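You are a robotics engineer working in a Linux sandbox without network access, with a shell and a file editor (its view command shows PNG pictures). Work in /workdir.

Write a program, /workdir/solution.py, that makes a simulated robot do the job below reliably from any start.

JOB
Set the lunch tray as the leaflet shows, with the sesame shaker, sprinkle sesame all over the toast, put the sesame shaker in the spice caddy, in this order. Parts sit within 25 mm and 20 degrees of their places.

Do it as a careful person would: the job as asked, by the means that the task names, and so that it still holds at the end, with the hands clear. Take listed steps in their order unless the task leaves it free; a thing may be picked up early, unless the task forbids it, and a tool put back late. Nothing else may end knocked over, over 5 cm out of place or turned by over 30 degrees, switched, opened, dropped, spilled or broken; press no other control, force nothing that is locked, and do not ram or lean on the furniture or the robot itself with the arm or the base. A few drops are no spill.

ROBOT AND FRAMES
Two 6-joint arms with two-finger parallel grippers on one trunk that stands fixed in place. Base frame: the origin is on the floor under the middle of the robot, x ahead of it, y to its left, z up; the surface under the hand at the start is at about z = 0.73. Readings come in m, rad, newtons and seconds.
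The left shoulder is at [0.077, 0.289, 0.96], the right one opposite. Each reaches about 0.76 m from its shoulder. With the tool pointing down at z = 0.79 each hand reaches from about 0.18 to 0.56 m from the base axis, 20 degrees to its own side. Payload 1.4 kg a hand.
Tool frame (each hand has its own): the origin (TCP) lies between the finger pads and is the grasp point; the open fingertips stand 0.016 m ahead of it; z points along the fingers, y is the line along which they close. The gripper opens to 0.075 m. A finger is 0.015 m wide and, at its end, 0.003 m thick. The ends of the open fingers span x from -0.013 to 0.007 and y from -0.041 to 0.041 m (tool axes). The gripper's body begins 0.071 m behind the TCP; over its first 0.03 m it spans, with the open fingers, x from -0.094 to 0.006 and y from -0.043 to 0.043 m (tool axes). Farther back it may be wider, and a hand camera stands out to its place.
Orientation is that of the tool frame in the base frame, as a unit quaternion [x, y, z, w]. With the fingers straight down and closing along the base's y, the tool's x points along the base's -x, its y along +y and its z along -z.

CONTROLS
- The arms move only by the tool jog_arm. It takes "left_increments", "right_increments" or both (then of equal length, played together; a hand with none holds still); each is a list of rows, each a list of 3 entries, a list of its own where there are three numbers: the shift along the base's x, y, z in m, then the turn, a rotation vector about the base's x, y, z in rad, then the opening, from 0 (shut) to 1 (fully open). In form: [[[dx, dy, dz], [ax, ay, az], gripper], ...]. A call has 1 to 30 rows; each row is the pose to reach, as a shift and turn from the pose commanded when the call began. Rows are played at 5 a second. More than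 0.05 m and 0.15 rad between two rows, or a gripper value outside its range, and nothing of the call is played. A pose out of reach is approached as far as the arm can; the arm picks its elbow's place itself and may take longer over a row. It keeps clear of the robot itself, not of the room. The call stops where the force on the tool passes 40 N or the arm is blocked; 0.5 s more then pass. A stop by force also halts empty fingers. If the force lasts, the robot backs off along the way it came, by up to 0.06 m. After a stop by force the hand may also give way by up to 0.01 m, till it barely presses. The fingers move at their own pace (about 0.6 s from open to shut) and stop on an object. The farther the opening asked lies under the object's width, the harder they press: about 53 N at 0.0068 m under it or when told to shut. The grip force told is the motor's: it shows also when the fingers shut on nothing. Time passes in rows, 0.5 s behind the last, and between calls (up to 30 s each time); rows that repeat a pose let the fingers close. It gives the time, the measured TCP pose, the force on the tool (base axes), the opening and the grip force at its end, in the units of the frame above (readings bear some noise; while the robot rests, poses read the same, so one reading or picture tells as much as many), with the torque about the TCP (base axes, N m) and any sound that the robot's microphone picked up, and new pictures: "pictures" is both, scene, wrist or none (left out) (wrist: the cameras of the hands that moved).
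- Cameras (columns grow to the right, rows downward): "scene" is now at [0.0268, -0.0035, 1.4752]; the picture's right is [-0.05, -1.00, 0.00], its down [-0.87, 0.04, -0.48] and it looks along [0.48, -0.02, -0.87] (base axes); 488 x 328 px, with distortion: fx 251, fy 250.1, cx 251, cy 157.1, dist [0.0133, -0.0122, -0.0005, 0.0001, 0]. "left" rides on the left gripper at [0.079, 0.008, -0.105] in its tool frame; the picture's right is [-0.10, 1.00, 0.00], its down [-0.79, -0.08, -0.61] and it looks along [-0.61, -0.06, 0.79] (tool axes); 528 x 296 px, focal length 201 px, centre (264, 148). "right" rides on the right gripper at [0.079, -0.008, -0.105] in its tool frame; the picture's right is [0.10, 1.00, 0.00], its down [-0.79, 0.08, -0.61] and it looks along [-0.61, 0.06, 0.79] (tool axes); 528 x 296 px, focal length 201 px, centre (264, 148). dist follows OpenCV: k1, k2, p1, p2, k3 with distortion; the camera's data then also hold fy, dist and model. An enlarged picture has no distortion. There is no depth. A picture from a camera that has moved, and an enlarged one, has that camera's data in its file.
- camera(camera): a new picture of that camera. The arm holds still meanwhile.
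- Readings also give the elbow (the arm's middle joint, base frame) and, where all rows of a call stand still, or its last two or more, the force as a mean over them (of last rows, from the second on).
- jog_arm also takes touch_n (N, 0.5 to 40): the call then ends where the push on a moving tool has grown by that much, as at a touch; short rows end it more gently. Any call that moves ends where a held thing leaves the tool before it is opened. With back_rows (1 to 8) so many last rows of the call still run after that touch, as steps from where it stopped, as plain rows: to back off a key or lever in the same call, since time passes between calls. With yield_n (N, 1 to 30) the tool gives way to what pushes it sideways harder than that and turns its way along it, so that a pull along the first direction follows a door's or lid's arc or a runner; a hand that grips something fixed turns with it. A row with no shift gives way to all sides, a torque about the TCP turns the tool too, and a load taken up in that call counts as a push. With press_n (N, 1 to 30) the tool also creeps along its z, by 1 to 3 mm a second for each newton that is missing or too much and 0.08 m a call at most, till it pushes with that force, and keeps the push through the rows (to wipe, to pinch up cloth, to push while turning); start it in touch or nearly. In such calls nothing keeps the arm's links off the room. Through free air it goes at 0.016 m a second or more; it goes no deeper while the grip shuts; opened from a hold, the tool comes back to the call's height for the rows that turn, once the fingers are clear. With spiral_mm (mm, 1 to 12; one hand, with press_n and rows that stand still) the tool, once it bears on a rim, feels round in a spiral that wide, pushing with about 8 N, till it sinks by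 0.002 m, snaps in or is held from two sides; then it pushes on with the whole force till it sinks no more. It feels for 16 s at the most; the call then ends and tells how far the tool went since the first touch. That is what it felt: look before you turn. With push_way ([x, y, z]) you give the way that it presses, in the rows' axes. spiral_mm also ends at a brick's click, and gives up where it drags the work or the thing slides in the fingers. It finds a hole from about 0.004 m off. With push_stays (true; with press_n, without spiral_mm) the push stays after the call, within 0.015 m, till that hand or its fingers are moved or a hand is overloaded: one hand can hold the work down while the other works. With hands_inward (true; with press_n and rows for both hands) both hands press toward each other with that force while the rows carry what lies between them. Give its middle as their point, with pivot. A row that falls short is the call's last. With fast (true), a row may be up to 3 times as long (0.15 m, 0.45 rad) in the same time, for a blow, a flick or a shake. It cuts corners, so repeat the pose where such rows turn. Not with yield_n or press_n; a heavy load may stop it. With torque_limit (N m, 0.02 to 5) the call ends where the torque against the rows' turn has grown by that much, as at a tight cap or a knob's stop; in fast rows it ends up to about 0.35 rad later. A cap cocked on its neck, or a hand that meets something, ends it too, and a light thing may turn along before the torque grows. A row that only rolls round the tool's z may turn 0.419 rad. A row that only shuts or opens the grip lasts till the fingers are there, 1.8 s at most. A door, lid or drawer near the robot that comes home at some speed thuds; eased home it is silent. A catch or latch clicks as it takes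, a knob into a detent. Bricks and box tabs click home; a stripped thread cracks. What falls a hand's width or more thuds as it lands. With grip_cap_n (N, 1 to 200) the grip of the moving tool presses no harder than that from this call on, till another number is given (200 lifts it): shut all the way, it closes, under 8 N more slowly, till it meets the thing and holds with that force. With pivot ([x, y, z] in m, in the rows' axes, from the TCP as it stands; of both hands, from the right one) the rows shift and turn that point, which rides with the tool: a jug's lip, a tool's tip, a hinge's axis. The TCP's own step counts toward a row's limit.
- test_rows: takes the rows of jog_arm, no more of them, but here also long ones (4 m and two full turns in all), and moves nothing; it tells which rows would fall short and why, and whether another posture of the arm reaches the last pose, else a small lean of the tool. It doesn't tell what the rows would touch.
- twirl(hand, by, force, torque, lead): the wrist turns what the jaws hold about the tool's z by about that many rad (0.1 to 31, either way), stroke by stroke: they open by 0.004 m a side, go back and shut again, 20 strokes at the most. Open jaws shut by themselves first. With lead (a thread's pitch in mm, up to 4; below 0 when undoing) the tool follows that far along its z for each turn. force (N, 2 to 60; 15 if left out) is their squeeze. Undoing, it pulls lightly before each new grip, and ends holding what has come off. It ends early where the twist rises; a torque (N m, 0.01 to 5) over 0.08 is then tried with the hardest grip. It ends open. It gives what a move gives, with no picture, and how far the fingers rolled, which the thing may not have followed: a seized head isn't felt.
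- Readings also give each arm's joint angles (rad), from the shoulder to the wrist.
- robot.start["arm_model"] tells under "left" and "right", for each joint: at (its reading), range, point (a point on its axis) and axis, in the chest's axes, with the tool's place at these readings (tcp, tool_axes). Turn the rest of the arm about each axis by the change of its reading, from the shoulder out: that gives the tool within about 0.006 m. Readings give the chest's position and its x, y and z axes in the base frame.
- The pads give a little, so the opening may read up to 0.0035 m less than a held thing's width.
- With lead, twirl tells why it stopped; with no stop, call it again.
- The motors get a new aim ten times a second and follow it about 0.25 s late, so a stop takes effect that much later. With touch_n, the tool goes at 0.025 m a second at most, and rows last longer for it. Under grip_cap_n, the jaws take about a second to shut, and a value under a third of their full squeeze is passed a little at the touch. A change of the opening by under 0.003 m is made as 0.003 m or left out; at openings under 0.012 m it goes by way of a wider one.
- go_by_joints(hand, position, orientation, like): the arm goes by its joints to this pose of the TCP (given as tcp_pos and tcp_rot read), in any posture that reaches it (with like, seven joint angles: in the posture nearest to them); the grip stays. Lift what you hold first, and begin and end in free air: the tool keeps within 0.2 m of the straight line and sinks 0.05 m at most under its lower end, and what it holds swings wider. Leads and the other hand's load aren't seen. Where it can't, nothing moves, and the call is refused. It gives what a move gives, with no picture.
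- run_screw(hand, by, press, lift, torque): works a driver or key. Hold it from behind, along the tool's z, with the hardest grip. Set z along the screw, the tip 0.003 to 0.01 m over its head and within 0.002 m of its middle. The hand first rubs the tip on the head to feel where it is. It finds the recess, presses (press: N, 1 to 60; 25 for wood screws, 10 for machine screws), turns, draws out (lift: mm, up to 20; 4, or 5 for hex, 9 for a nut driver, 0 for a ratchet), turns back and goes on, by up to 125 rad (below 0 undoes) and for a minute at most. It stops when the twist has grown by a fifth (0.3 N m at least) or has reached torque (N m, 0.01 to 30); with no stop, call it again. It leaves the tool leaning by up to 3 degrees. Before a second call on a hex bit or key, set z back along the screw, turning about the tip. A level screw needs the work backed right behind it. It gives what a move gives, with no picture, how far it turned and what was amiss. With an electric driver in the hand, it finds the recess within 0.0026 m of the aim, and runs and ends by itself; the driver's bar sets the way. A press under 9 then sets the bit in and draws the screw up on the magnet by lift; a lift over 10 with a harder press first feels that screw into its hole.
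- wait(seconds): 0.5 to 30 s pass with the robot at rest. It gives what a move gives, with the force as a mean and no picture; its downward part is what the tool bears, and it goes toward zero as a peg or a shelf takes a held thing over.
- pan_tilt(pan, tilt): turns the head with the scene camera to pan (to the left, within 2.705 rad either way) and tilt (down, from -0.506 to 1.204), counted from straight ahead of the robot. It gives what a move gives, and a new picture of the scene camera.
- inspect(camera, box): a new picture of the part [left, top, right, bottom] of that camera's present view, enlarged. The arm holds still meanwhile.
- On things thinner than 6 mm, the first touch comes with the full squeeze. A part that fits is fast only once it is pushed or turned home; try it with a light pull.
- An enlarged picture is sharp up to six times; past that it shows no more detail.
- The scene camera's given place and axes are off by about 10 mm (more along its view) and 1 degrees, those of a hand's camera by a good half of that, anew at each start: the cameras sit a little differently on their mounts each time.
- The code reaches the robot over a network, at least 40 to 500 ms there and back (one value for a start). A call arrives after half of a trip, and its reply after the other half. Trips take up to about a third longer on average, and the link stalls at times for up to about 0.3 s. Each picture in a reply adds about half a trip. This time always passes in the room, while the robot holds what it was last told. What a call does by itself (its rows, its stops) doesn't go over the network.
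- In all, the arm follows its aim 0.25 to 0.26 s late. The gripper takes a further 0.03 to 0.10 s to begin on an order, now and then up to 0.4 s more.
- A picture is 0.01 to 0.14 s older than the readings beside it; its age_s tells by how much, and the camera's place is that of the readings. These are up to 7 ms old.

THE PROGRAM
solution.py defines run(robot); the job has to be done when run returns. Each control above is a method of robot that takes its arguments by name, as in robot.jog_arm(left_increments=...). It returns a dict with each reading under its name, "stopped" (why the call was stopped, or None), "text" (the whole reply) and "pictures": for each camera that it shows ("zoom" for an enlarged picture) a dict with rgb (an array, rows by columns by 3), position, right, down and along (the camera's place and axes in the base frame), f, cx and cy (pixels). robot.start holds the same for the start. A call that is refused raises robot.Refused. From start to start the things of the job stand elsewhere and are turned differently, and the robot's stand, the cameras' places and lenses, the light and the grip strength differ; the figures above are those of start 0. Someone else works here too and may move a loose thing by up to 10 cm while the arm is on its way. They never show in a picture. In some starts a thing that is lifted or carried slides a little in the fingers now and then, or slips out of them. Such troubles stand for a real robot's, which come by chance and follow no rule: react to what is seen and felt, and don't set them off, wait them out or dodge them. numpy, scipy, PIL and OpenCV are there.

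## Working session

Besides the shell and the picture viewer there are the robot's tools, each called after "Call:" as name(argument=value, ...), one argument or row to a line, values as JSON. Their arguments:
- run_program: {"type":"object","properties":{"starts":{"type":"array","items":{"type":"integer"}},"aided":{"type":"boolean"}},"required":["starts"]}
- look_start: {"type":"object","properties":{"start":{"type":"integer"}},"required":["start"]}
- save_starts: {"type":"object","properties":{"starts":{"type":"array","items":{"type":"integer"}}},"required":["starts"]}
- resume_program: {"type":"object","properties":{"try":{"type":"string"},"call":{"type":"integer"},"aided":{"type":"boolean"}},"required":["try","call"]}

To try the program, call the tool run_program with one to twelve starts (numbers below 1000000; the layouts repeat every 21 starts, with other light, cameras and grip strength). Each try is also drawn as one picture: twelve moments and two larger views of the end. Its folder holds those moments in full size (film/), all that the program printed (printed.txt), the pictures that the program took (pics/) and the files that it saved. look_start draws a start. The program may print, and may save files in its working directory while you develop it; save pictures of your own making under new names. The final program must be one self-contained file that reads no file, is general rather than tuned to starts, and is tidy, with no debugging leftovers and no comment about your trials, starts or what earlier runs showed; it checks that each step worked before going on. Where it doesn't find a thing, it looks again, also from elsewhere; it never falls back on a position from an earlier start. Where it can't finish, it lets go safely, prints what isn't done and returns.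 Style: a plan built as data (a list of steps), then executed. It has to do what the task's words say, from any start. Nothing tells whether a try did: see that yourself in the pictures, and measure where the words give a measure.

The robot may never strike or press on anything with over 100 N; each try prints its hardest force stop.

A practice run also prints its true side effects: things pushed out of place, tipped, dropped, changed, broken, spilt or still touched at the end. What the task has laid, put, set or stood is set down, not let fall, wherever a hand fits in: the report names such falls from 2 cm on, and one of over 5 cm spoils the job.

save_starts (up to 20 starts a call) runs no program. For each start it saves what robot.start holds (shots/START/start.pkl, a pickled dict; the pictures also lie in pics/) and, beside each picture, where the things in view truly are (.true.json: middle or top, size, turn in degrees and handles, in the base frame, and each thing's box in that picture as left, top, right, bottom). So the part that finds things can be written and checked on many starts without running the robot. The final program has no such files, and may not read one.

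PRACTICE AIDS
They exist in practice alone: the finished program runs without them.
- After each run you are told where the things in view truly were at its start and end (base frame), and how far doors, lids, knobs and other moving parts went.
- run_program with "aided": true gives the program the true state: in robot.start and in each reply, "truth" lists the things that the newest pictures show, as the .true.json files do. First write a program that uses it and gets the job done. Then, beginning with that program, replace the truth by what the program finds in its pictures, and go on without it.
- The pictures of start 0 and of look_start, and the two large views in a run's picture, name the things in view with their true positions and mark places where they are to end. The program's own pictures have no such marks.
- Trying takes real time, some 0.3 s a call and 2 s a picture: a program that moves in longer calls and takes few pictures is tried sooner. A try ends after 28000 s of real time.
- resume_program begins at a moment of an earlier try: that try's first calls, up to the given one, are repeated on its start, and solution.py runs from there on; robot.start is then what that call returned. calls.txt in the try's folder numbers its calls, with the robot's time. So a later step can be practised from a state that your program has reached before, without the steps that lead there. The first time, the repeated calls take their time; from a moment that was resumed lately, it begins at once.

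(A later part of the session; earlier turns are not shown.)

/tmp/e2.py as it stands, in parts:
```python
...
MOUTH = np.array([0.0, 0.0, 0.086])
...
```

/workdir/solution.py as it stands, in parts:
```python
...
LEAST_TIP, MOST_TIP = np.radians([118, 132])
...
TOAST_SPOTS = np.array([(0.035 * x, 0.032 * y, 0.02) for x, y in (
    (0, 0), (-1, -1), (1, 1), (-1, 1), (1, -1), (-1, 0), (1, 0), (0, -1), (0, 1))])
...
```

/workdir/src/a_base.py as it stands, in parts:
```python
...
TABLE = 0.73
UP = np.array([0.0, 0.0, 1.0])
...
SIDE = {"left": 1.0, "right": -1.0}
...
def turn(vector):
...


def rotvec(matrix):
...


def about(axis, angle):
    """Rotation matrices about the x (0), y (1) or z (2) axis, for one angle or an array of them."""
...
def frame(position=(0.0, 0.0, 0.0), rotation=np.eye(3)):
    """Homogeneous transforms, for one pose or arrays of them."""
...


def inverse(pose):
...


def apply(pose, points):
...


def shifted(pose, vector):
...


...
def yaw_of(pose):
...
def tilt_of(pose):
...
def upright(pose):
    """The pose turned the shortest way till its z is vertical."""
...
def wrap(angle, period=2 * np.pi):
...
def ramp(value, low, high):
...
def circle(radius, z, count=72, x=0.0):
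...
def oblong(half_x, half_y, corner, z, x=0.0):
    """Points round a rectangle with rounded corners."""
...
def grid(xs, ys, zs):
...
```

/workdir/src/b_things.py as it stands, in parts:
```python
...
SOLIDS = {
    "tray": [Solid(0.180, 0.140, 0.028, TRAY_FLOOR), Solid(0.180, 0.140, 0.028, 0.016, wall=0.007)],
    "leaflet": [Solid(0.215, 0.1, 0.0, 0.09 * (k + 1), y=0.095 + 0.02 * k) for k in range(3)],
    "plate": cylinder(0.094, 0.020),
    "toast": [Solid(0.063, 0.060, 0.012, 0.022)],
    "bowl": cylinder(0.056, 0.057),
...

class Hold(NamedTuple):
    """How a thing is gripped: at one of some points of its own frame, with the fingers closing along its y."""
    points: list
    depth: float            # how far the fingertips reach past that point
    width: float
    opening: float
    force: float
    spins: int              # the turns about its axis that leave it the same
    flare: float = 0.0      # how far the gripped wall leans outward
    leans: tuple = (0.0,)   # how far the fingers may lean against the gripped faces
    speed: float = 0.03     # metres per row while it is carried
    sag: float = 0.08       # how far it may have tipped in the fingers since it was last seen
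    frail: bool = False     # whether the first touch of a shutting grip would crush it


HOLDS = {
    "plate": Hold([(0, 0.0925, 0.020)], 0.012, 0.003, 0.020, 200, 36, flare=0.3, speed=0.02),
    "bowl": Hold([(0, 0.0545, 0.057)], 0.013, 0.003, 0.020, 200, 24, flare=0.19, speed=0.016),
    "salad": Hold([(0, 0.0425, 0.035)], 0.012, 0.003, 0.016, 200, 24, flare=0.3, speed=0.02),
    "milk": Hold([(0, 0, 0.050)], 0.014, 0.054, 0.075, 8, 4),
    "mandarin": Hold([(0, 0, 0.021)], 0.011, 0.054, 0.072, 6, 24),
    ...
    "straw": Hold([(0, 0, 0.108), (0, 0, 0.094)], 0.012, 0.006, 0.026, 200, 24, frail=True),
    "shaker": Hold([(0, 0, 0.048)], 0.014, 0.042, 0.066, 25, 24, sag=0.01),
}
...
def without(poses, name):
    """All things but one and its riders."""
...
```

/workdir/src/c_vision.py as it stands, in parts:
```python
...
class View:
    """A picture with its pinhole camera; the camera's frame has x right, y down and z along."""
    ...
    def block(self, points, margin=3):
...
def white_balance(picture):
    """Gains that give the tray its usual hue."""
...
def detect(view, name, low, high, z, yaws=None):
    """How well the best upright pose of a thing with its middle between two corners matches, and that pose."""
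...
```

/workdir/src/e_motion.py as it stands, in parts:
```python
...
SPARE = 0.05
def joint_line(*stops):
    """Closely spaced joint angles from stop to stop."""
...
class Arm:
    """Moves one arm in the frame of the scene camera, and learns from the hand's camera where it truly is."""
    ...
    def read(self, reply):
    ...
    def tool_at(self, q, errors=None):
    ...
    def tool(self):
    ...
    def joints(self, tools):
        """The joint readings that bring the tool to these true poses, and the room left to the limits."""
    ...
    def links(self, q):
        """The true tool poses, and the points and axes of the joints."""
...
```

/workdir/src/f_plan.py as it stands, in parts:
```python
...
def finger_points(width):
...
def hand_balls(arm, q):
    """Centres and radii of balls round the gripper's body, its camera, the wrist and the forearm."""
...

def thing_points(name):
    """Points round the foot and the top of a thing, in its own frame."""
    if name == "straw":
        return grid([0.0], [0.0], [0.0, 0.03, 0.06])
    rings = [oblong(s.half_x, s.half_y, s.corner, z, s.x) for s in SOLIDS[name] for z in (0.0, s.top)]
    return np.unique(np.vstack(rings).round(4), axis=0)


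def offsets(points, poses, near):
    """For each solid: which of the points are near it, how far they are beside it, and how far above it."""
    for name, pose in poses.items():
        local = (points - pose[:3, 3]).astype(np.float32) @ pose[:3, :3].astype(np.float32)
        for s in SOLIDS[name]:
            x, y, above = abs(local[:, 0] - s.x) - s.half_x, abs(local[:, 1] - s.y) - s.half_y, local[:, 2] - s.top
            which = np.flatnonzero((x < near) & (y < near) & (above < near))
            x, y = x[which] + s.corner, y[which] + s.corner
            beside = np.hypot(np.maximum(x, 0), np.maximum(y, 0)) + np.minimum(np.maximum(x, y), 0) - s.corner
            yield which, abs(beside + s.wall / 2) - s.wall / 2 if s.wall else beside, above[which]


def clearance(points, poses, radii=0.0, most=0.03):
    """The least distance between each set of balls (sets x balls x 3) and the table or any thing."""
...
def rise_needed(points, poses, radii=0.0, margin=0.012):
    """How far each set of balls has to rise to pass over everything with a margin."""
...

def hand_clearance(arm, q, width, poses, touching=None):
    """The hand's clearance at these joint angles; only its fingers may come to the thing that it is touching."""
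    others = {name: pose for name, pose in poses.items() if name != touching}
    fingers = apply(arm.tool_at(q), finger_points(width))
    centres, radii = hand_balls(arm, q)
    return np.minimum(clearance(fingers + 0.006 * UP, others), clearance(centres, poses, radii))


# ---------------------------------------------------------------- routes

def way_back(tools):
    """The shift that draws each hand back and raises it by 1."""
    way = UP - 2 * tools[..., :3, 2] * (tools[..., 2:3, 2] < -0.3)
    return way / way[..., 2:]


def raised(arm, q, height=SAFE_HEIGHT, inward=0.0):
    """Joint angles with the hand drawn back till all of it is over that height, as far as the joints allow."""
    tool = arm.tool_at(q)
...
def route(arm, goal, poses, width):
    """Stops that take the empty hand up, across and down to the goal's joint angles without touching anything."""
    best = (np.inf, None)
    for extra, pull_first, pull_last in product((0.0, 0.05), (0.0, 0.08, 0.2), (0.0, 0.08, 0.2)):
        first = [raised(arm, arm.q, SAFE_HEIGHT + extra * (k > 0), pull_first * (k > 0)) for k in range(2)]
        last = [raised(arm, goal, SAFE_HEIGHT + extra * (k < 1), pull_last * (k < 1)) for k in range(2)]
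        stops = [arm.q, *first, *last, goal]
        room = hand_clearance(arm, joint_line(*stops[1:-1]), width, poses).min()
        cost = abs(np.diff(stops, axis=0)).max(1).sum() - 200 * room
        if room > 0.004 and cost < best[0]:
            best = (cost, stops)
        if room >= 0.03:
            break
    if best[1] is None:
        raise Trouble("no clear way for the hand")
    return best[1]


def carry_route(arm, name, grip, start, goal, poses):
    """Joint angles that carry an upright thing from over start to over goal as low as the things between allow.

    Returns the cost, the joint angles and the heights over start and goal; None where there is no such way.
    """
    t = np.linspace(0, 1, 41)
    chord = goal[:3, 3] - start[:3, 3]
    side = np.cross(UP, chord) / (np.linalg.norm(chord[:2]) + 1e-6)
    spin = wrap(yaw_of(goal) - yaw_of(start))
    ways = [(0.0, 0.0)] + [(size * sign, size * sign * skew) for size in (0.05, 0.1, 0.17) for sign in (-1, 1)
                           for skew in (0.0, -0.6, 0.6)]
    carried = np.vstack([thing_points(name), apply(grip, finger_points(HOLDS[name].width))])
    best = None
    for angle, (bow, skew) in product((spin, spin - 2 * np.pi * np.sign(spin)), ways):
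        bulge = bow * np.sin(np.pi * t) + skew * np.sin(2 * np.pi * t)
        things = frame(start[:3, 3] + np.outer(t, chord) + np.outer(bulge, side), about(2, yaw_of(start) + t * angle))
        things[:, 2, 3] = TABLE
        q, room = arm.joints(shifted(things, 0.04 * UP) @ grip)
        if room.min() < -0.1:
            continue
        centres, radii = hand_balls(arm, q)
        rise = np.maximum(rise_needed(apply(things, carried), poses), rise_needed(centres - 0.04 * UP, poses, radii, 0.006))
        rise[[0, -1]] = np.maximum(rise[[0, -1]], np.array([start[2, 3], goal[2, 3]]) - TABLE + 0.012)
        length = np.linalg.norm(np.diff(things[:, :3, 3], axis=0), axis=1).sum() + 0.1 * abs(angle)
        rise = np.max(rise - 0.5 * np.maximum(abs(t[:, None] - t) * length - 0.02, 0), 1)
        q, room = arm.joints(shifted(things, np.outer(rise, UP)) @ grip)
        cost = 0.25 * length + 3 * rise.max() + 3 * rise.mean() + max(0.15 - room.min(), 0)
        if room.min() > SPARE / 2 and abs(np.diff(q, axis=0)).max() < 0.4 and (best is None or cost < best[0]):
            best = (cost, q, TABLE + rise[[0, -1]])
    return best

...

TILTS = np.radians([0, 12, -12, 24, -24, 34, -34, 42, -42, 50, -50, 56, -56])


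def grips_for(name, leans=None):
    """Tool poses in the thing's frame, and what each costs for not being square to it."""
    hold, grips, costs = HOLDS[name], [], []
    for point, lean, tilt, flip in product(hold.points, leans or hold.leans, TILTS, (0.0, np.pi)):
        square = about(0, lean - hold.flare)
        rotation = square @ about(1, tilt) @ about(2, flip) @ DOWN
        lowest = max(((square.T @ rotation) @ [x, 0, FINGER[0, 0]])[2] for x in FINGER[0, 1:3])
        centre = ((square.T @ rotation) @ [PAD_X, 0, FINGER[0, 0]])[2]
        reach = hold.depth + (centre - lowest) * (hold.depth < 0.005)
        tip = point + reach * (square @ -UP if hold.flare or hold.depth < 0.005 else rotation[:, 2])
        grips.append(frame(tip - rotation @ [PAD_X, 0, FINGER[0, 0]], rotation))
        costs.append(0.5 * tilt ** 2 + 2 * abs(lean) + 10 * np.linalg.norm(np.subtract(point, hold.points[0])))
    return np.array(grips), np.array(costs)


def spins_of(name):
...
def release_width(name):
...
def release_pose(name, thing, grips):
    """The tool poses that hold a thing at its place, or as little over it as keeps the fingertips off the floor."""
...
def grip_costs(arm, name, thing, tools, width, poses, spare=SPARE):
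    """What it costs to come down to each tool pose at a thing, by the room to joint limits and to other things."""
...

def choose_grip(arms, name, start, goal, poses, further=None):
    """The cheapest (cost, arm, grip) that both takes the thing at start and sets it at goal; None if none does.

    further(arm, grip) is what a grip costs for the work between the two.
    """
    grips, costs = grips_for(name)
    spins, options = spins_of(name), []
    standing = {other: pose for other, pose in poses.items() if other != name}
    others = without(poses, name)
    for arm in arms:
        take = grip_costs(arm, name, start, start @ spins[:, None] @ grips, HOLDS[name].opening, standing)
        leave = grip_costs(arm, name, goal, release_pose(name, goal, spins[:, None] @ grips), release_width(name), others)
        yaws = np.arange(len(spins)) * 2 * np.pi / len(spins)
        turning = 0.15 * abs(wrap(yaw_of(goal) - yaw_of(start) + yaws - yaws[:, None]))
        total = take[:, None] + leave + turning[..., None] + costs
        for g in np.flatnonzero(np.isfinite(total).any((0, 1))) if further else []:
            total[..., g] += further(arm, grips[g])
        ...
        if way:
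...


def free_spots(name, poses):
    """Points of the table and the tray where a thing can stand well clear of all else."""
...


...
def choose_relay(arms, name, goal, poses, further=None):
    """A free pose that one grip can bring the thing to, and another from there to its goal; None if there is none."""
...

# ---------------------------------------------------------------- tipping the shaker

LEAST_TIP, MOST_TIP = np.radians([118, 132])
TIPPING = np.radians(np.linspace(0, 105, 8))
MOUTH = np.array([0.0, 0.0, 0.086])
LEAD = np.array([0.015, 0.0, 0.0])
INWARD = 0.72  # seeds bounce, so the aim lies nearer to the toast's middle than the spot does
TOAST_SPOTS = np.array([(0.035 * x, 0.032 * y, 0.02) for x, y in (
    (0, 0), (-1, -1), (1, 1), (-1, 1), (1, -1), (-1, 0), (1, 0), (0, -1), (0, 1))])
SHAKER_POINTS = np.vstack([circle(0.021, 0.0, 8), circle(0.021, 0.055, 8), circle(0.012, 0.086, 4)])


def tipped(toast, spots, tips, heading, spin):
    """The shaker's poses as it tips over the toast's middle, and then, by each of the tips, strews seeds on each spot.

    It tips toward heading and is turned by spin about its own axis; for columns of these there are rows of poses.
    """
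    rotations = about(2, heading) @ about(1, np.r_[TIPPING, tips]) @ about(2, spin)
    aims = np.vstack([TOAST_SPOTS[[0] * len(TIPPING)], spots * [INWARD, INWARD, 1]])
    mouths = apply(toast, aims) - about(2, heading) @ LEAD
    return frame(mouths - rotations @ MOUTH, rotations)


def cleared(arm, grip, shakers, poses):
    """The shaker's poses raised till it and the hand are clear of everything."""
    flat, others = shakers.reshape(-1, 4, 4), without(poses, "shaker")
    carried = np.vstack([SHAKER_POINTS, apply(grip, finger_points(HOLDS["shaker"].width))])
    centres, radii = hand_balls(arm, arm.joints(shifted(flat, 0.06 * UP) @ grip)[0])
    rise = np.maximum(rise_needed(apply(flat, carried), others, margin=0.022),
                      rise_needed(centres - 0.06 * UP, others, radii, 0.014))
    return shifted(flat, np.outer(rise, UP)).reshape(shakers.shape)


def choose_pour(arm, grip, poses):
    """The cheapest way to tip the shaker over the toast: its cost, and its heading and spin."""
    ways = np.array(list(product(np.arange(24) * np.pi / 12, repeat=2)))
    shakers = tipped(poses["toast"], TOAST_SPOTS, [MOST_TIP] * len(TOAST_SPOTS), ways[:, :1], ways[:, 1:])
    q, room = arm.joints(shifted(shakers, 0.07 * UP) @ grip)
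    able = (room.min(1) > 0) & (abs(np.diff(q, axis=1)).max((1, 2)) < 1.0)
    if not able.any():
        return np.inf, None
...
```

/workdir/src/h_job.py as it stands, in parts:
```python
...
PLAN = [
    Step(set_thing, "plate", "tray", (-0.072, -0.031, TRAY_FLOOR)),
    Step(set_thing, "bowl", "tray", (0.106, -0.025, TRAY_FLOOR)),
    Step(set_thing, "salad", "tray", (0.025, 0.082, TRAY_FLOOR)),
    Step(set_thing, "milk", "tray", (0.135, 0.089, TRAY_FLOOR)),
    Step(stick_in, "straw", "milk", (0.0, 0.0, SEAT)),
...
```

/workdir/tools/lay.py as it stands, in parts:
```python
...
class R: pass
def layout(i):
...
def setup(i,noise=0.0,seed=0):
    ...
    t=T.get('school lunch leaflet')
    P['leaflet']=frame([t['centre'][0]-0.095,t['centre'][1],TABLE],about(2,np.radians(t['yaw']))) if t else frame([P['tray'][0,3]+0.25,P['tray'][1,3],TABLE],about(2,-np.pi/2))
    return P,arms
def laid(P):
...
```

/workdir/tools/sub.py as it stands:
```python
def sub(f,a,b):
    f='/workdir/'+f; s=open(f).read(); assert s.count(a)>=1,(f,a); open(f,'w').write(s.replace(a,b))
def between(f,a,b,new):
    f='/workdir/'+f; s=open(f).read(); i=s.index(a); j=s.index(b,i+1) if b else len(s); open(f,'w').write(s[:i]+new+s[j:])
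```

```bash
cd /workdir; cat > /tmp/p2.py <<'E'
exec(open('/workdir/tools/lay.py').read())
HOLDS['shaker']=HOLDS['shaker']._replace(points=[(0,0,0.050)])
TILTS=np.radians([34,-34,42,-42,50,-50,56,-56,62,-62])
grips,_=grips_for('shaker')
def cp(arm,grip,poses,N=36):
    ways=np.array(list(product(np.arange(N)*2*np.pi/N,repeat=2)))
    sh=tipped(poses['toast'],TOAST_SPOTS[[0,1,2,3,4,0]],[MOST_TIP]*5+[np.radians(108)],ways[:,:1],ways[:,1:])[:,8:]
    q,room=arm.joints(shifted(sh,0.07*UP)@grip); able=room.min(1)>0
    if not able.any(): return None
    sh=cleared(arm,grip,sh[able],poses); room=arm.joints(sh@grip)[1].min(1)
    fall=apply(sh[:,:5],[MOUTH])[...,0,2]-0.754
    c=np.where(room>SPARE,20*(fall.max(1)+fall.mean(1))+2*ramp(room,0.3,0)**2,np.inf); k=np.argmin(c)
    return (fall[k].mean(),fall[k].max(),np.degrees(ways[able][k][0]),room[k]) if np.isfinite(c[k]) else None
for i in map(int,sys.argv[1:]):
    P,arms=setup(i); P=laid(P); print(i,'toast',(P['toast'][:2,3]*1000).round())
    for arm in arms[:1]:
        s=''
        for g in grips:
            t=180-np.degrees(tilt_of(g)); tag=' %d%s'%(round(t),'u' if g[2,0]>0 else 'd')
            if tag in s: continue
            r=cp(arm,g,P)
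            if r: s+=tag+':%.0f/%.0f(h%d r%.2f)'%(r[0]*1000,r[1]*1000,r[2],r[3])
        print('  ',arm.hand[0],s)
E
time python /tmp/p2.py 0 1 2 3 5 6 11 14
```

```text
0 toast [374.  65.]
   l  50u:89/90(h190 r0.30) 50d:93/97(h210 r0.08) 56u:75/76(h180 r0.45) 56d:82/82(h219 r0.18) 62u:60/61(h190 r0.38) 62d:74/74(h219 r0.28)
1 toast [324.  87.]
   l  50u:89/90(h190 r0.23) 50d:97/107(h70 r0.09) 56u:75/76(h90 r0.30) 56d:79/88(h70 r0.19) 62u:60/61(h80 r0.33) 62d:73/74(h59 r0.29)
2 toast [348. -30.]
   l  50u:89/89(h170 r0.40) 50d:95/113(h50 r0.08) 56u:75/76(h170 r0.45) 56d:82/83(h50 r0.18) 62u:60/61(h180 r0.38) 62d:73/75(h50 r0.29)
3 toast [497. 100.]
   l  42u:107/107(h100 r0.18) 50u:88/89(h100 r0.43) 56u:75/76(h90 r0.33) 56d:85/92(h239 r0.18) 62u:60/61(h80 r0.32) 62d:70/81(h80 r0.30)
5 toast [257. 115.]
   l  50u:90/90(h80 r0.09) 50d:100/112(h70 r0.09) 56u:77/78(h90 r0.19) 56d:81/88(h70 r0.19) 62u:63/63(h90 r0.29) 62d:75/81(h70 r0.30)
6 toast [444. 117.]
   l  50u:88/89(h190 r0.33) 50d:89/97(h80 r0.09) 56u:75/76(h200 r0.32) 56d:82/83(h70 r0.18) 62u:60/61(h210 r0.31) 62d:73/74(h70 r0.29)
11 toast [487.  77.]
   l  42u:107/107(h100 r0.16) 50u:88/89(h100 r0.41) 56u:75/76(h90 r0.37) 56d:85/96(h70 r0.18) 62u:60/61(h80 r0.34) 62d:73/76(h70 r0.29)
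14 toast [502.   6.]
   l  42u:107/107(h100 r0.26) 50u:88/89(h90 r0.44) 56u:75/76(h80 r0.33) 56d:97/111(h50 r0.11) 62u:60/61(h80 r0.43) 62d:86/86(h50 r0.21)
real	0m2.935s
user	0m2.925s
sys	0m0.180s
```

```bash
cd /workdir; cat > /tmp/c2.py <<'E'
exec(open('/workdir/tools/dv.py').read())
g=pickle.load(open('runs/006_start0/geo.pkl','rb'))
ims=[]
for k in ('sesame shaker','shakertop','sprout salad dish','toast plate'):
    a,b=g[k]; p=a if isinstance(a,dict) and 'rgb' in a else b
    if 'rgb' not in p: print(type(a),type(b),list(a)[:5] if isinstance(a,dict) else '',list(b)[:5] if isinstance(b,dict) else ''); continue
    ims.append(p['rgb']); print(k,p['position'],p['along'],p['f'])
cv2.imwrite('/tmp/a.png',np.vstack([np.hstack(ims[:2]),np.hstack(ims[2:])])[...,::-1])
E
python /tmp/c2.py
```

```text
<class 'dict'> <class 'dict'> ['stopped', 'text', 'clock', 'left_tcp_pos', 'left_tcp_rot'] ['stopped', 'text', '4.06 times; it has an f, cx and cy of its own', 'truth', 'pictures']
<class 'dict'> <class 'dict'> ['stopped', 'text', 'clock', 'left_tcp_pos', 'left_tcp_rot'] ['stopped', 'text', '5.28 times; it has an f, cx and cy of its own', 'truth', 'pictures']
<class 'dict'> <class 'dict'> ['stopped', 'text', 'clock', 'left_tcp_pos', 'left_tcp_rot'] ['stopped', 'text', '4.05 times; it has an f, cx and cy of its own', 'truth', 'pictures']
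<class 'dict'> <class 'dict'> ['stopped', 'text', 'clock', 'left_tcp_pos', 'left_tcp_rot'] ['stopped', 'text', '2.64 times; it has an f, cx and cy of its own', 'truth', 'pictures']Traceback (most recent call last):
  File "/tmp/c2.py", line 8, in <module>
    cv2.imwrite('/tmp/a.png',np.vstack([np.hstack(ims[:2]),np.hstack(ims[2:])])[...,::-1])
                                        ~~~~~~~~~^^^^^^^^^
    return _nx.concatenate(arrs, 1, dtype=dtype, casting=casting)
           ~~~~~~~~~~~~~~~^^^^^^^^^^^^^^^^^^^^^^^^^^^^^^^^^^^^^^^
ValueError: need at least one array to concatenate
```

```bash
cd /workdir; cat > /tmp/c2.py <<'E'
exec(open('/workdir/tools/dv.py').read())
g=pickle.load(open('runs/006_start0/geo.pkl','rb'))
ims=[]
for k in ('sesame shaker','grape jelly cup','sprout salad dish','toast plate'):
    p=g[k][1]['pictures']['zoom']
    ims.append(p['rgb']); print(k,p['position'],p['along'],p['f'])
cv2.imwrite('/tmp/a.png',np.vstack([np.hstack(ims[:2]),np.hstack(ims[2:])])[...,::-1])
E
python /tmp/c2.py
```

```text
sesame shaker [0.345 0.004 0.853] [ 0.409  0.899 -0.155] 816.8
grape jelly cup [0.326 0.04  0.863] [ 0.41  -0.881 -0.236] 1206.6
sprout salad dish [0.326 0.04  0.863] [ 0.41  -0.881 -0.236] 815.4
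toast plate [0.345 0.004 0.853] [ 0.409  0.899 -0.155] 530.9
```

View /tmp/a.png

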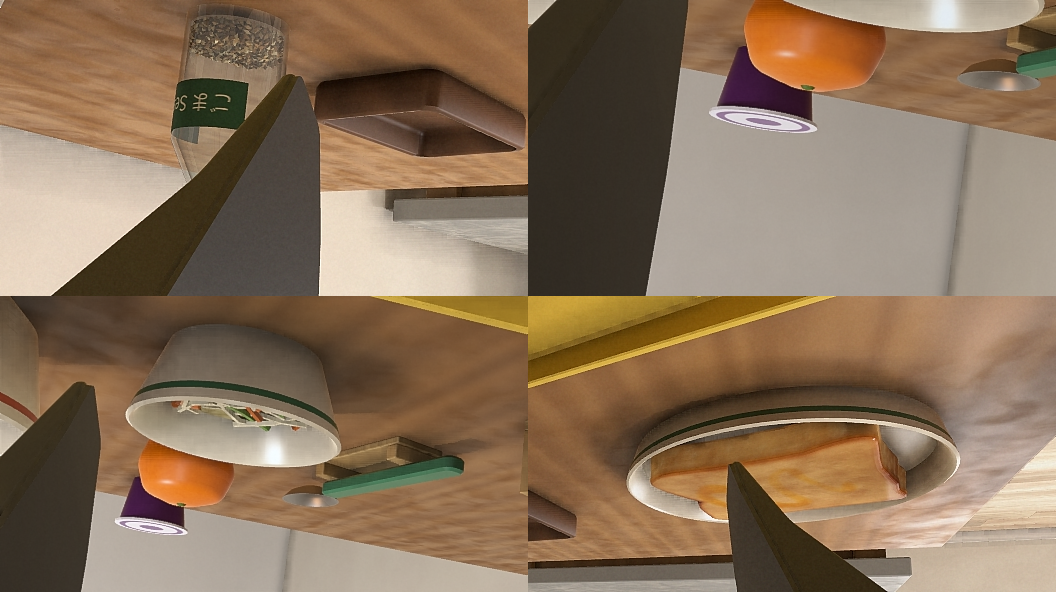

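```bash
cd /workdir; cat > /tmp/lf.py <<'E'
exec(open('/workdir/tools/lay.py').read())
out={}
for i in range(20):
    best=[]
    for k in (i,105+i,126+i):
        st=pickle.load(open(f'shots/{k}/start.pkl','rb')); p=st['pictures']['scene']; v=View(p,white_balance(p)); r=R(); r.start=st
        cube=grid([-0.06,0.06],[-0.06,0.06],[-0.05,0.05])
        for h in SIDE:
            arm=Arm(r,h); tool,J,_=arm.links(arm.q); s=np.vstack([J[0:5],tool[:3,3]])
            for a,b in zip(s,s[1:]): v.block(np.vstack([a+cube,b+cube]))
        best.append(detect(v,'leaflet',np.array([0.4,-0.3]),np.array([0.88,0.4]),TABLE,np.arange(-2.2,-0.9,0.025)))
    sc,pose=max(best,key=lambda b:b[0]); out[i]=pose; t=layout(i).get('school lunch leaflet')
    print(i,'%.2f'%sc,(pose[:2,3]*1000).round(),np.degrees(yaw_of(pose)).round(),t and (t['centre'],t['yaw']),[(b[1][:2,3]*1000).round().astype(int).tolist() for b in best])
pickle.dump(out,open('dev/leaflets.pkl','wb'))
E
python /tmp/lf.py
```

```text
0 0.88 [635. -25.] -87.0 None [[635, -25], [665, -35], [685, -20]]
1 0.84 [630.  55.] -80.0 ([0.71, 0.065, 0.863], -81.0) [[630, 55], [865, -230], [630, 60]]
2 0.79 [610.   5.] -83.0 None [[630, -20], [605, -25], [610, 5]]
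3 0.83 [690.  45.] -102.0 None [[690, 45], [660, 85], [690, 55]]
4 0.86 [ 640. -120.] -89.0 None [[645, -80], [605, -110], [640, -120]]
5 0.87 [575. -10.] -90.0 ([0.674, 0.002, 0.863], -90.0) [[605, 0], [575, -10], [590, 5]]
6 0.85 [655.  85.] -90.0 None [[660, 80], [660, 105], [655, 85]]
7 0.84 [625.  30.] -95.0 ([0.724, 0.024, 0.863], -94.0) [[625, 30], [615, 20], [645, 20]]
8 0.82 [645.  15.] -103.0 None [[645, 15], [660, 45], [660, 35]]
9 0.97 [595. -15.] -89.0 ([0.704, -0.014, 0.863], -89.0) [[595, -15], [600, -35], [580, -50]]
10 0.83 [690.  20.] -86.0 None [[685, 5], [690, 20], [695, 15]]
11 0.87 [635.   0.] -90.0 None [[650, -25], [635, 0], [635, -25]]
12 0.87 [660.  40.] -90.0 None [[660, 40], [665, 50], [690, 60]]
13 0.70 [650.  50.] -90.0 None [[610, -205], [650, 50], [655, 75]]
14 0.88 [680. -20.] -96.0 None [[680, -20], [705, -5], [715, 15]]
15 0.87 [ 665. -110.] -82.0 None [[665, -110], [670, -125], [655, -80]]
16 0.88 [ 635. -130.] -86.0 None [[635, -130], [675, -140], [645, -105]]
17 0.86 [685. -90.] -86.0 None [[695, -165], [685, -90], [675, -70]]
18 0.84 [605. 165.] -93.0 ([0.716, 0.163, 0.863], -94.0) [[605, 165], [610, 170], [610, 155]]
19 0.86 [605. -60.] -82.0 ([0.693, -0.053, 0.863], -81.0) [[620, -60], [585, 85], [605, -60]]
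```

```bash
cd /workdir; for s in 2 4; do grep -E "dose|seeds" runs/040_start$s/log.txt | sed -E 's/^\[[0-9]+\] +//' | paste - - | cut -c1-150 | tail -13; done; python tools/mos.py 2 1 $(ls runs/040_start4/t*.png | tail -1) $(ls runs/040_start2/t*.png | tail -1)
```

```text
seeds [0 0 0 0 0 0 0 0 0] n 72 on 3 	seeds [0 0 0 0 0 0 0 0 0] n 50 on 4 
dose spot 1 tip 118.0 way [ 60. 255.] mouth 50	seeds [ 0  0 31  0  0  0  0  0 10] n 162 on 74 new 161 off [74. 24.]
seeds [ 0  0  0  0  0  0  0  0 -1] n 140 on 18 new 140 off [ 11. -24.]	dose spot 1 tip 118.0 way [75. 15.] mouth 58
seeds [2 4 0 1 0 1 0 1 0] n 177 on 22 new 105 off [-1.  4.]	dose spot 2 tip 119.7 way [75. 15.] mouth 58
seeds [ 3  5  3  1  0  2  0  2 12] n 216 on 50 new 74 off [-26.  -5.]	dose spot 4 tip 120.7 way [75. 15.] mouth 60
seeds [11  7  4  1 25  4  9 32 12] n 323 on 154 new 150 off [-14.  -4.]	dose spot 3 tip 120.7 way [75. 15.] mouth 62
seeds [13  7  4  8 25 11  8 31 25] n 363 on 187 new 84 off [11. -3.]	dose spot 2 tip 121.3 way [75. 15.] mouth 59
seeds [19  8 12  8 28 12 20 32 41] n 424 on 237 new 118 off [-17.  -8.]	dose spot 1 tip 121.3 way [75. 15.] mouth 62
seeds [19 13 12  9 27 12 21 41 42] n 443 on 259 new 97 off [6. 2.]	dose spot 3 tip 122.5 way [75. 15.] mouth 63
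seeds [20 14 14 16 28 14 22 38 54] n 494 on 292 new 111 off [1. 1.]	dose spot 1 tip 123.3 way [75. 15.] mouth 64
seeds [21 20 13 18 26 18 21 41 54] n 511 on 306 new 112 off [8. 7.]	dose spot 2 tip 124.8 way [75. 15.] mouth 61
seeds [28 24 28 18 27 19 28 42 70] n 591 on 375 new 169 off [-17.  -2.]	
seeds [0 0 0 0 0 0 0 0 0] n 42 on 1 	dose spot 1 tip 118.0 way [ 45. 330.] mouth 57
seeds [ 6 14  0  2  0  5  0  4  4] n 90 on 47 new 61 off [-7.  2.]	dose spot 2 tip 118.0 way [ 45. 330.] mouth 59
seeds [ 6 13  7  2  0  6  3  5  6] n 120 on 67 new 38 off [-2. -5.]	dose spot 4 tip 119.5 way [ 45. 330.] mouth 58
seeds [10 14  7  2  7  5 27 14  6] n 203 on 129 new 103 off [-6. -6.]	dose spot 3 tip 119.5 way [ 45. 330.] mouth 60
seeds [11 13  7  1  7  9 27 14  9] n 210 on 136 	dose spot 3 tip 121.4 way [ 45. 330.] mouth 63
seeds [10 13  6  1  7  8 28 15  9] n 198 on 138 	dose spot 3 tip 123.4 way [ 45. 330.] mouth 67
seeds [12 12  7  1  6  9 27 15  9] n 206 on 140 	dose spot 3 tip 125.4 way [ 45. 330.] mouth 70
seeds [13 14  7  8  7  8 30 16  9] n 233 on 160 new 44 off [2. 5.]	dose spot 2 tip 126.8 way [ 45. 330.] mouth 72
seeds [15 13 11  9  7 10 34 16  9] n 252 on 174 new 51 off [9. 1.]	dose spot 4 tip 128.3 way [ 45. 330.] mouth 72
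seeds [16 15 13  9 13 11 40 19  9] n 303 on 205 new 108 off [-8.  2.]	dose spot 3 tip 129.3 way [ 45. 330.] mouth 75
seeds [18 15 14 27 16 29 37 20 22] n 401 on 285 new 148 off [3. 6.]	dose spot 2 tip 129.3 way [ 45. 330.] mouth 75
seeds [25 15 17 26 15 25 37 18 23] n 408 on 297 new 61 off [15. -3.]	dose spot 1 tip 131.3 way [ 45. 330.] mouth 75
seeds [27 22 16 25 17 40 40 26 24] n 445 on 340 new 119 off [-12.   3.]	
```

View /tmp/a.png

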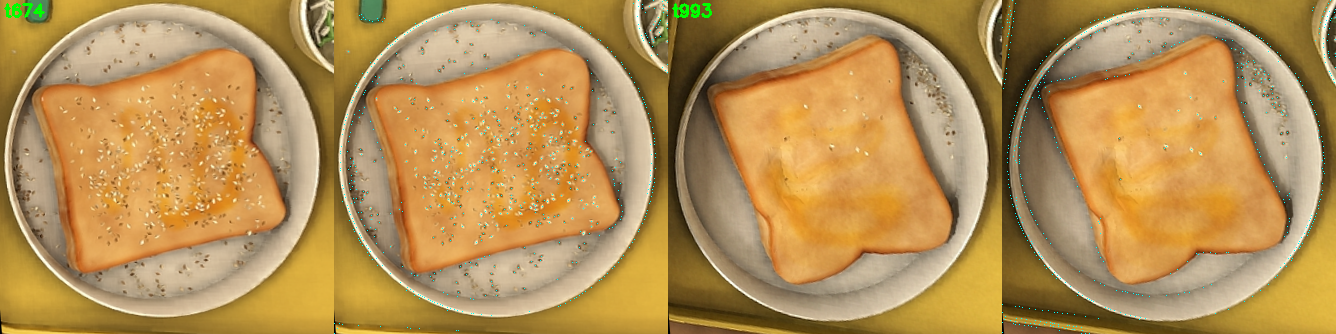

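```bash
cd /workdir; cp -r src src_v2; cat > /tmp/e.py <<'E'
exec(open('/workdir/tools/sub.py').read())
F='src/f_plan.py'
between(F,'def thing_points','def offsets','''def thing_points(name):
    """Points round the foot and the top of a thing, in its own frame."""
    if name in HULLS:
        return HULLS[name]
    rings = [oblong(s.half_x, s.half_y, s.corner, z, s.x) for s in SOLIDS[name] for z in (0.0, s.top)]
    return np.unique(np.vstack(rings).round(4), axis=0)


''')
between(F,'def hand_clearance','# ---------------------------------------------------------------- routes','''def hand_clearance(arm, q, width, poses, touching=None):
    """The hand's clearance at these joint angles; only its fingers may come to the thing that it is touching."""
    others = {name: pose for name, pose in poses.items() if name != touching}
    points = finger_points(width)
    fingers = apply(arm.tool_at(q), points) + np.outer(0.006 * ramp(points[:, 2], -0.03, 0.0), UP)
    centres, radii = hand_balls(arm, q)
    return np.minimum(clearance(fingers, others), clearance(centres, poses, radii))


def lift_needed(arm, name, grip, things, poses, margin=0.012, guess=0.04):
    """How far each pose of a held thing has to rise, at a guess by that much, till it and the hand are clear."""
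    carried = np.vstack([thing_points(name), apply(grip, finger_points(HOLDS[name].width))])
    centres, radii = hand_balls(arm, arm.joints(shifted(things, guess * UP) @ grip)[0])
    return np.maximum(rise_needed(apply(things, carried), poses, margin=margin),
                      rise_needed(centres - guess * UP, poses, radii, margin - 0.002))


''')
sub(F,'''    carried = np.vstack([thing_points(name), apply(grip, finger_points(HOLDS[name].width))])
    best = None
''','''    best = None
''')
between(F,'        q, room = arm.joints(shifted(things, 0.04 * UP) @ grip)\n        if room.min() < -0.1','        rise[[0, -1]]','''        if arm.joints(shifted(things, 0.04 * UP) @ grip)[1].min() < -0.1:
            continue
        rise = lift_needed(arm, name, grip, things, poses)
''')
sub(F,'''    return best


# ---------------------------------------------------------------- grips
''','''    return best


def swing_route(arm, name, grip, start, goal, poses):
    """Joint angles that tip a held thing from one posture to another, clear of all else; None if there are none."""
    things = arm.tool_at(np.linspace(start, goal, 25)) @ inverse(grip)
    rise = np.maximum(lift_needed(arm, name, grip, things, poses, 0.016, 0.0), 0)
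    rise = np.max(rise - 0.008 * np.maximum(abs(np.arange(25)[:, None] - np.arange(25)) - 1, 0), 1)
    q, room = arm.joints(shifted(things, np.outer(rise, UP)) @ grip)
    tilts = tilt_of(things)
    return joint_line(start, *q, goal) if room.min() > 0 and tilts.max() < tilts[[0, -1]].max() + 0.05 else None


# ---------------------------------------------------------------- grips
''')
sub(F,'TILTS = np.radians([0, 12, -12, 24, -24, 34, -34, 42, -42, 50, -50, 56, -56])','TILTS = np.radians([0, 12, -12, 24, -24, 33, -33, 41, -41, 47, -47, 52, -52, 56, -56])')
sub(F,'def grips_for(name, leans=None):','def grips_for(name):')
sub(F,'leans or hold.leans','hold.leans')
between(F,'def choose_grip','def free_spots','''def cocked(name, rotation):
    """The turn of a thing about its grip point that shutting fingers give it when they come askew by that much."""
    point = frame(HOLDS[name].points[0])
    return point @ frame(rotation=turn(rotation)) @ inverse(point)


def righted(arm, name, grip, pose, poses):
    """An upright pose near that of a held thing, clear of all else, with the way there; None if there is none."""
    start, level = arm.joints(pose @ grip)[0], upright(pose)
    level[2, 3] = TABLE
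    offsets = grid(*[np.linspace(-0.16, 0.16, 9)] * 2, [0.0])
    things = (shifted(level, offsets)[:, None] @ frame(rotation=about(2, np.linspace(-1.2, 1.2, 7)))).reshape(-1, 4, 4)
    things = shifted(things, np.outer(lift_needed(arm, name, grip, things, poses), UP))
    q, room = arm.joints(things @ grip)
    costs = abs(q - start).max(1) + 10 * things[:, 2, 3] + np.where(room > 2 * SPARE, ramp(room, 0.3, 0.0), np.inf)
    for k in np.argsort(costs)[:min(np.isfinite(costs).sum(), 8)]:
        way = swing_route(arm, name, grip, start, q[k], poses)
        if way is not None:
            return things[k], way
    return None


class Choice(NamedTuple):
    """How to take a thing: the tool's pose in its frame, and how the thing turns as the fingers shut."""
    cost: float
    arm: Arm
    grip: np.ndarray
    cock: np.ndarray


def choose_grip(arms, name, start, goal, poses, further=None):
    """The cheapest way to both take the thing at start and set it at goal; None if there is none.

    further(arm, grip) is what a grip costs for the work between the two.
    """
    grips, costs = grips_for(name)
    spins, options = spins_of(name), []
    standing = {other: pose for other, pose in poses.items() if other != name}
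    others = without(poses, name)
    yaws = np.arange(len(spins)) * 2 * np.pi / len(spins)
    turning = 0.15 * abs(wrap(yaw_of(goal) - yaw_of(start) + yaws - yaws[:, None]))
    for arm, askew in product(arms, HOLDS[name].askew):
        cock = spins @ cocked(name, askew) @ inverse(spins)
        take = grip_costs(arm, name, start, start @ (cock @ spins)[:, None] @ grips, HOLDS[name].opening, standing)
        leave = grip_costs(arm, name, goal, release_pose(name, goal, spins[:, None] @ grips), release_width(name), others)
        total = take[:, None] + leave + turning[..., None] + costs + 20 * np.linalg.norm(askew)
        for g in np.flatnonzero(np.isfinite(total).any((0, 1))) if further else []:
            total[..., g] += further(arm, grips[g])
        for k in np.argsort(total, None)[np.arange(16) ** 2 % total.size]:
            i, j, g = np.unravel_index(k, total.shape)
            if np.isfinite(total[i, j, g]):
                options.append((Choice(total[i, j, g], arm, spins[i] @ grips[g], cock[i]), goal @ spins[j] @ inverse(spins[i])))
    for choice, end in sorted(options, key=lambda option: option[0].cost):
        lifted = (start @ choice.cock,)
        if tilt_of(start @ choice.cock) > 0.2:
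            lifted = righted(choice.arm, name, choice.grip, start @ choice.cock, others)
        way = lifted and carry_route(choice.arm, name, choice.grip, upright(lifted[0]), end, others)
        if way:
            return choice._replace(cost=choice.cost + way[0])
    return None


''')
between(F,'# ---------------------------------------------------------------- tipping the shaker',None,'''# ---------------------------------------------------------------- tipping the shaker

DRY_TIP, LEAST_TIP, MOST_TIP = np.radians([106, 118, 132])
MOUTH = np.array([0.0, 0.0, 0.086])
LEAD = np.array([0.015, 0.0, 0.0])
INWARD = 0.8  # seeds bounce, so the aim lies nearer to the toast's middle than the spot does
TOAST_SPOTS = np.array([(0.035 * x, 0.032 * y, 0.02) for x, y in (
    (-1, -1), (1, -1), (1, 1), (-1, 1), (-1, 0), (0, -1), (1, 0), (0, 1), (0, 0))])


def tipped(toast, spots, tips, heading, spin):
    """The shaker's poses that strew seeds on each of the toast's spots, tipped by each of the tips.

    It tips toward heading and is turned by spin about its own axis; for columns of these there are rows of poses.
    """
    rotations = about(2, heading) @ about(1, tips) @ about(2, spin)
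    mouths = apply(toast, spots * [INWARD, INWARD, 1]) - about(2, heading) @ LEAD
    return frame(mouths - rotations @ MOUTH, rotations)


def cleared(arm, grip, shakers, poses):
    """The shaker's poses raised till it and the hand are clear of everything."""
    flat = shakers.reshape(-1, 4, 4)
    rise = lift_needed(arm, "shaker", grip, flat, without(poses, "shaker"), 0.018, 0.07)
    return shifted(flat, np.outer(rise, UP)).reshape(shakers.shape)


def choose_pour(arm, grip, poses):
    """The cheapest way to tip the shaker over the toast: its cost, and its heading and spin."""
    ways = np.array(list(product(np.arange(36) * np.pi / 18, repeat=2)))
    spots = np.tile(TOAST_SPOTS[:4], (2, 1))
    shakers = tipped(poses["toast"], spots, np.repeat([MOST_TIP, DRY_TIP], 4), ways[:, :1], ways[:, 1:])
    q, room = arm.joints(shifted(shakers, 0.07 * UP) @ grip)
    able = (room.min(1) > 0) & (np.ptp(q, axis=1).max(1) < 1.3)
    if not able.any():
        return np.inf, None
    shakers = cleared(arm, grip, shakers[able], poses)
    room = arm.joints(shakers @ grip)[1].min(1)
    fall = apply(shakers[:, :4], [MOUTH])[..., 0, 2] - apply(poses["toast"], spots[:4])[:, 2]
    costs = np.where((room > SPARE) & (fall.max(1) < 0.12), 40 * fall.mean(1) + 2 * ramp(room, 0.3, 0.0) ** 2, np.inf)
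    return costs.min(), ways[able][np.argmin(costs)]
''')
B='src/b_things.py'
sub(B,'''    speed: float = 0.03 ''','''    askew: tuple = ((0, 0, 0),)  # turns by which the open fingers may miss the faces; shutting, they turn the thing
    speed: float = 0.03 ''')
sub(B,'24, flare=0.3, speed=0.02),\n    "milk"','24, flare=0.3, speed=0.02,\n                  askew=((0, 0, 0), (-0.45, 0, 0), (-0.6, 0, 0))),\n    "milk"')
sub(B,'0.075, 8, 4),','0.075, 8, 4, askew=((0, 0, 0), (0, 0, 0.22), (0, 0, -0.22))),')
sub(B,'Hold([(0, 0, 0.048)], 0.014','Hold([(0, 0, 0.052)], 0.014')
sub(B,'''class Hold(NamedTuple):''','''HULLS = {
    "straw": grid([0.0], [0.0], [0.0, 0.03, 0.06]),
    "shaker": np.vstack([circle(0.021, 0.0, 8), circle(0.021, 0.058, 8), circle(0.012, 0.086, 4)]),
}


class Hold(NamedTuple):''')
E
python /tmp/e.py
python - <<'E'
exec(open('/workdir/tools/sub.py').read())
sub('tools/lay.py',"if t else frame([P['tray'][0,3]+0.25,P['tray'][1,3],TABLE],about(2,-np.pi/2))","if t else pickle.load(open('/workdir/dev/leaflets.pkl','rb'))[i]")
E
cat > tools/plan.py <<'E'
exec(open('/workdir/tools/lay.py').read())
noise=float(os.environ.get('NOISE',0)); seed=int(os.environ.get('SEED',0)); only=os.environ.get('ONLY')
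for i in map(int,sys.argv[1:]):
    P,arms=setup(i,noise,seed+i); s=''
    for st in PLAN:
        n=st.thing; t0=time.time(); fur=None
        if st.act is sprinkle: continue
        goal=P[st.anchor]@frame(st.place)
        if n=='shaker': fur=lambda a,g: choose_pour(a,g,P)[0]
        if n=='straw': fur=sight_cost
        if not only or n in only:
            c=choose_grip(arms,n,P[n],goal,P,fur)
            if c is None:
                r=choose_relay(arms,n,goal,P,fur) if n!='straw' else None
                s+=' %s:%s'%(n[:3],'NONE' if r is None else 'REL(%.2f,%.2f)'%tuple(r[:2,3]))
            else: s+=' %s:%s%.1f/%d%s'%(n[:3],c.arm.hand[0],c.cost,180-np.degrees(tilt_of(c.grip)),'*' if np.linalg.norm(rotvec(c.cock[:3,:3]))>0.01 else '')
            if time.time()-t0>8: s+='[%ds]'%(time.time()-t0)
        if n=='plate': P['toast']=goal@frame(rotation=about(2,0.4*i))
        P[n]=goal
    print(i,s,flush=True)
E
(OMP_NUM_THREADS=1 python tools/plan.py 0 1 2 3 4 5 6 7 8 9 > /tmp/o1 2>&1 &  OMP_NUM_THREADS=1 python tools/plan.py 10 11 12 13 14 15 16 17 18 19 > /tmp/o2 2>&1; wait); cat /tmp/o1 /tmp/o2
```

```text
0  pla:l0.6/17 bow:r0.2/10 sal:r0.5/17 mil:r0.5/0 str:r1.0/24 man:r1.9/32 jel:r1.2/32 spo:r1.5/6 sha:l4.2/56
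1  pla:l0.5/17 bow:r0.2/10 sal:r0.3/17 mil:r0.4/0 str:r1.3/32 man:r1.0/32 jel:r1.0/24 spo:r1.5/6 sha:l4.1/56
2  pla:r0.5/17 bow:r0.2/10 sal:r0.3/17 mil:r0.3/0 str:r1.0/24 man:r1.0/32 jel:r0.7/24 spo:r1.5/6 sha:l4.3/56
3  pla:l0.6/17 bow:r0.3/10 sal:r0.3/17 mil:r0.6/32 str:r1.1/24 man:r0.7/32 jel:r0.5/24 spo:REL(0.36,-0.16)[8s] sha:l4.1/56
4  pla:r0.5/17 bow:r0.2/10 sal:r0.3/17 mil:r0.2/0 str:r0.7/11 man:r1.0/32 jel:r1.2/32 spo:r1.5/6 sha:l4.4/56
5  pla:l1.2/17 bow:r0.4/10 sal:r0.3/17 mil:r0.2/0 str:r0.8/11 man:r1.3/32 jel:r1.4/24 spo:NONE[33s] sha:l4.2/56
6  pla:l0.5/17 bow:r0.2/10 sal:NONE mil:r0.5/32 str:r1.3/32 man:REL(0.28,-0.08) jel:REL(0.28,-0.06) spo:r2.5/29 sha:l4.0/56
7  pla:l0.5/17 bow:l0.2/10 sal:r0.3/17 mil:r0.5/32 str:r0.6/11 man:r1.0/32 jel:r0.7/24 spo:r1.6/6 sha:l4.1/56
8  pla:l0.5/17 bow:r0.2/10 sal:r0.5/17 mil:r0.3/11 str:r2.1/41 man:r1.0/32 jel:r1.7/41 spo:r1.5/6 sha:l4.3/56
9  pla:r0.5/17 bow:r0.2/10 sal:r0.3/17 mil:r0.5/11 str:r0.9/11 man:r1.0/32 jel:r0.7/24 spo:r2.6/24 sha:l5.2/52
10  pla:l0.5/17 bow:r0.2/10 sal:r0.3/17 mil:r0.3/24 str:r1.3/32 man:REL(0.32,-0.18) jel:r1.7/41 spo:r1.8/18 sha:l4.0/56
11  pla:l0.6/17 bow:r0.2/10 sal:r0.2/17 mil:r2.2/52 str:r1.0/24 man:r0.7/32 jel:r0.5/24 spo:r5.4/13 sha:l4.8/56
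12  pla:l0.6/17 bow:r0.2/10 sal:r0.3/17 mil:r0.6/32 str:r1.3/32 man:REL(0.28,-0.10) jel:r1.7/41 spo:r1.5/6 sha:l4.4/56
13  pla:l0.5/17 bow:r0.2/10 sal:r0.5/17 mil:r0.5/0 str:r0.7/11 man:r1.8/32 jel:r1.6/41 spo:r1.6/13 sha:l4.2/56
14  pla:l0.5/17 bow:r0.2/10 sal:r0.3/20 mil:r0.6/0 str:r0.6/11 man:r0.8/32 jel:r1.1/41 spo:r3.0/13 sha:l5.0/47
15  pla:r0.5/17 bow:r0.2/10 sal:r0.5/17 mil:r2.3/47 str:r0.6/11 man:r1.0/32 jel:r0.7/24 spo:r2.4/24 sha:l4.4/56
16  pla:l0.6/17 bow:r0.2/10 sal:r0.5/17 mil:r0.6/24 str:r1.1/11 man:r2.1/41 jel:r1.2/32 spo:r2.6/24 sha:l4.8/56
17  pla:l0.6/17 bow:r0.2/10 sal:r0.3/17 mil:r0.3/11 str:r1.3/32 man:r2.3/41 jel:r1.1/32 spo:r2.4/27 sha:l4.0/56
18  pla:l0.5/17 bow:r0.3/10 sal:l0.5/20 mil:r6.1/32* str:r1.0/24 man:REL(0.38,-0.16) jel:REL(0.34,-0.16) spo:r1.5/6 sha:l4.0/56
19  pla:l0.6/17 bow:r0.2/10 sal:r0.4/17 mil:r0.5/0 str:r0.6/11 man:r1.3/24 jel:r0.7/24 spo:r1.7/6 sha:l4.2/56
```

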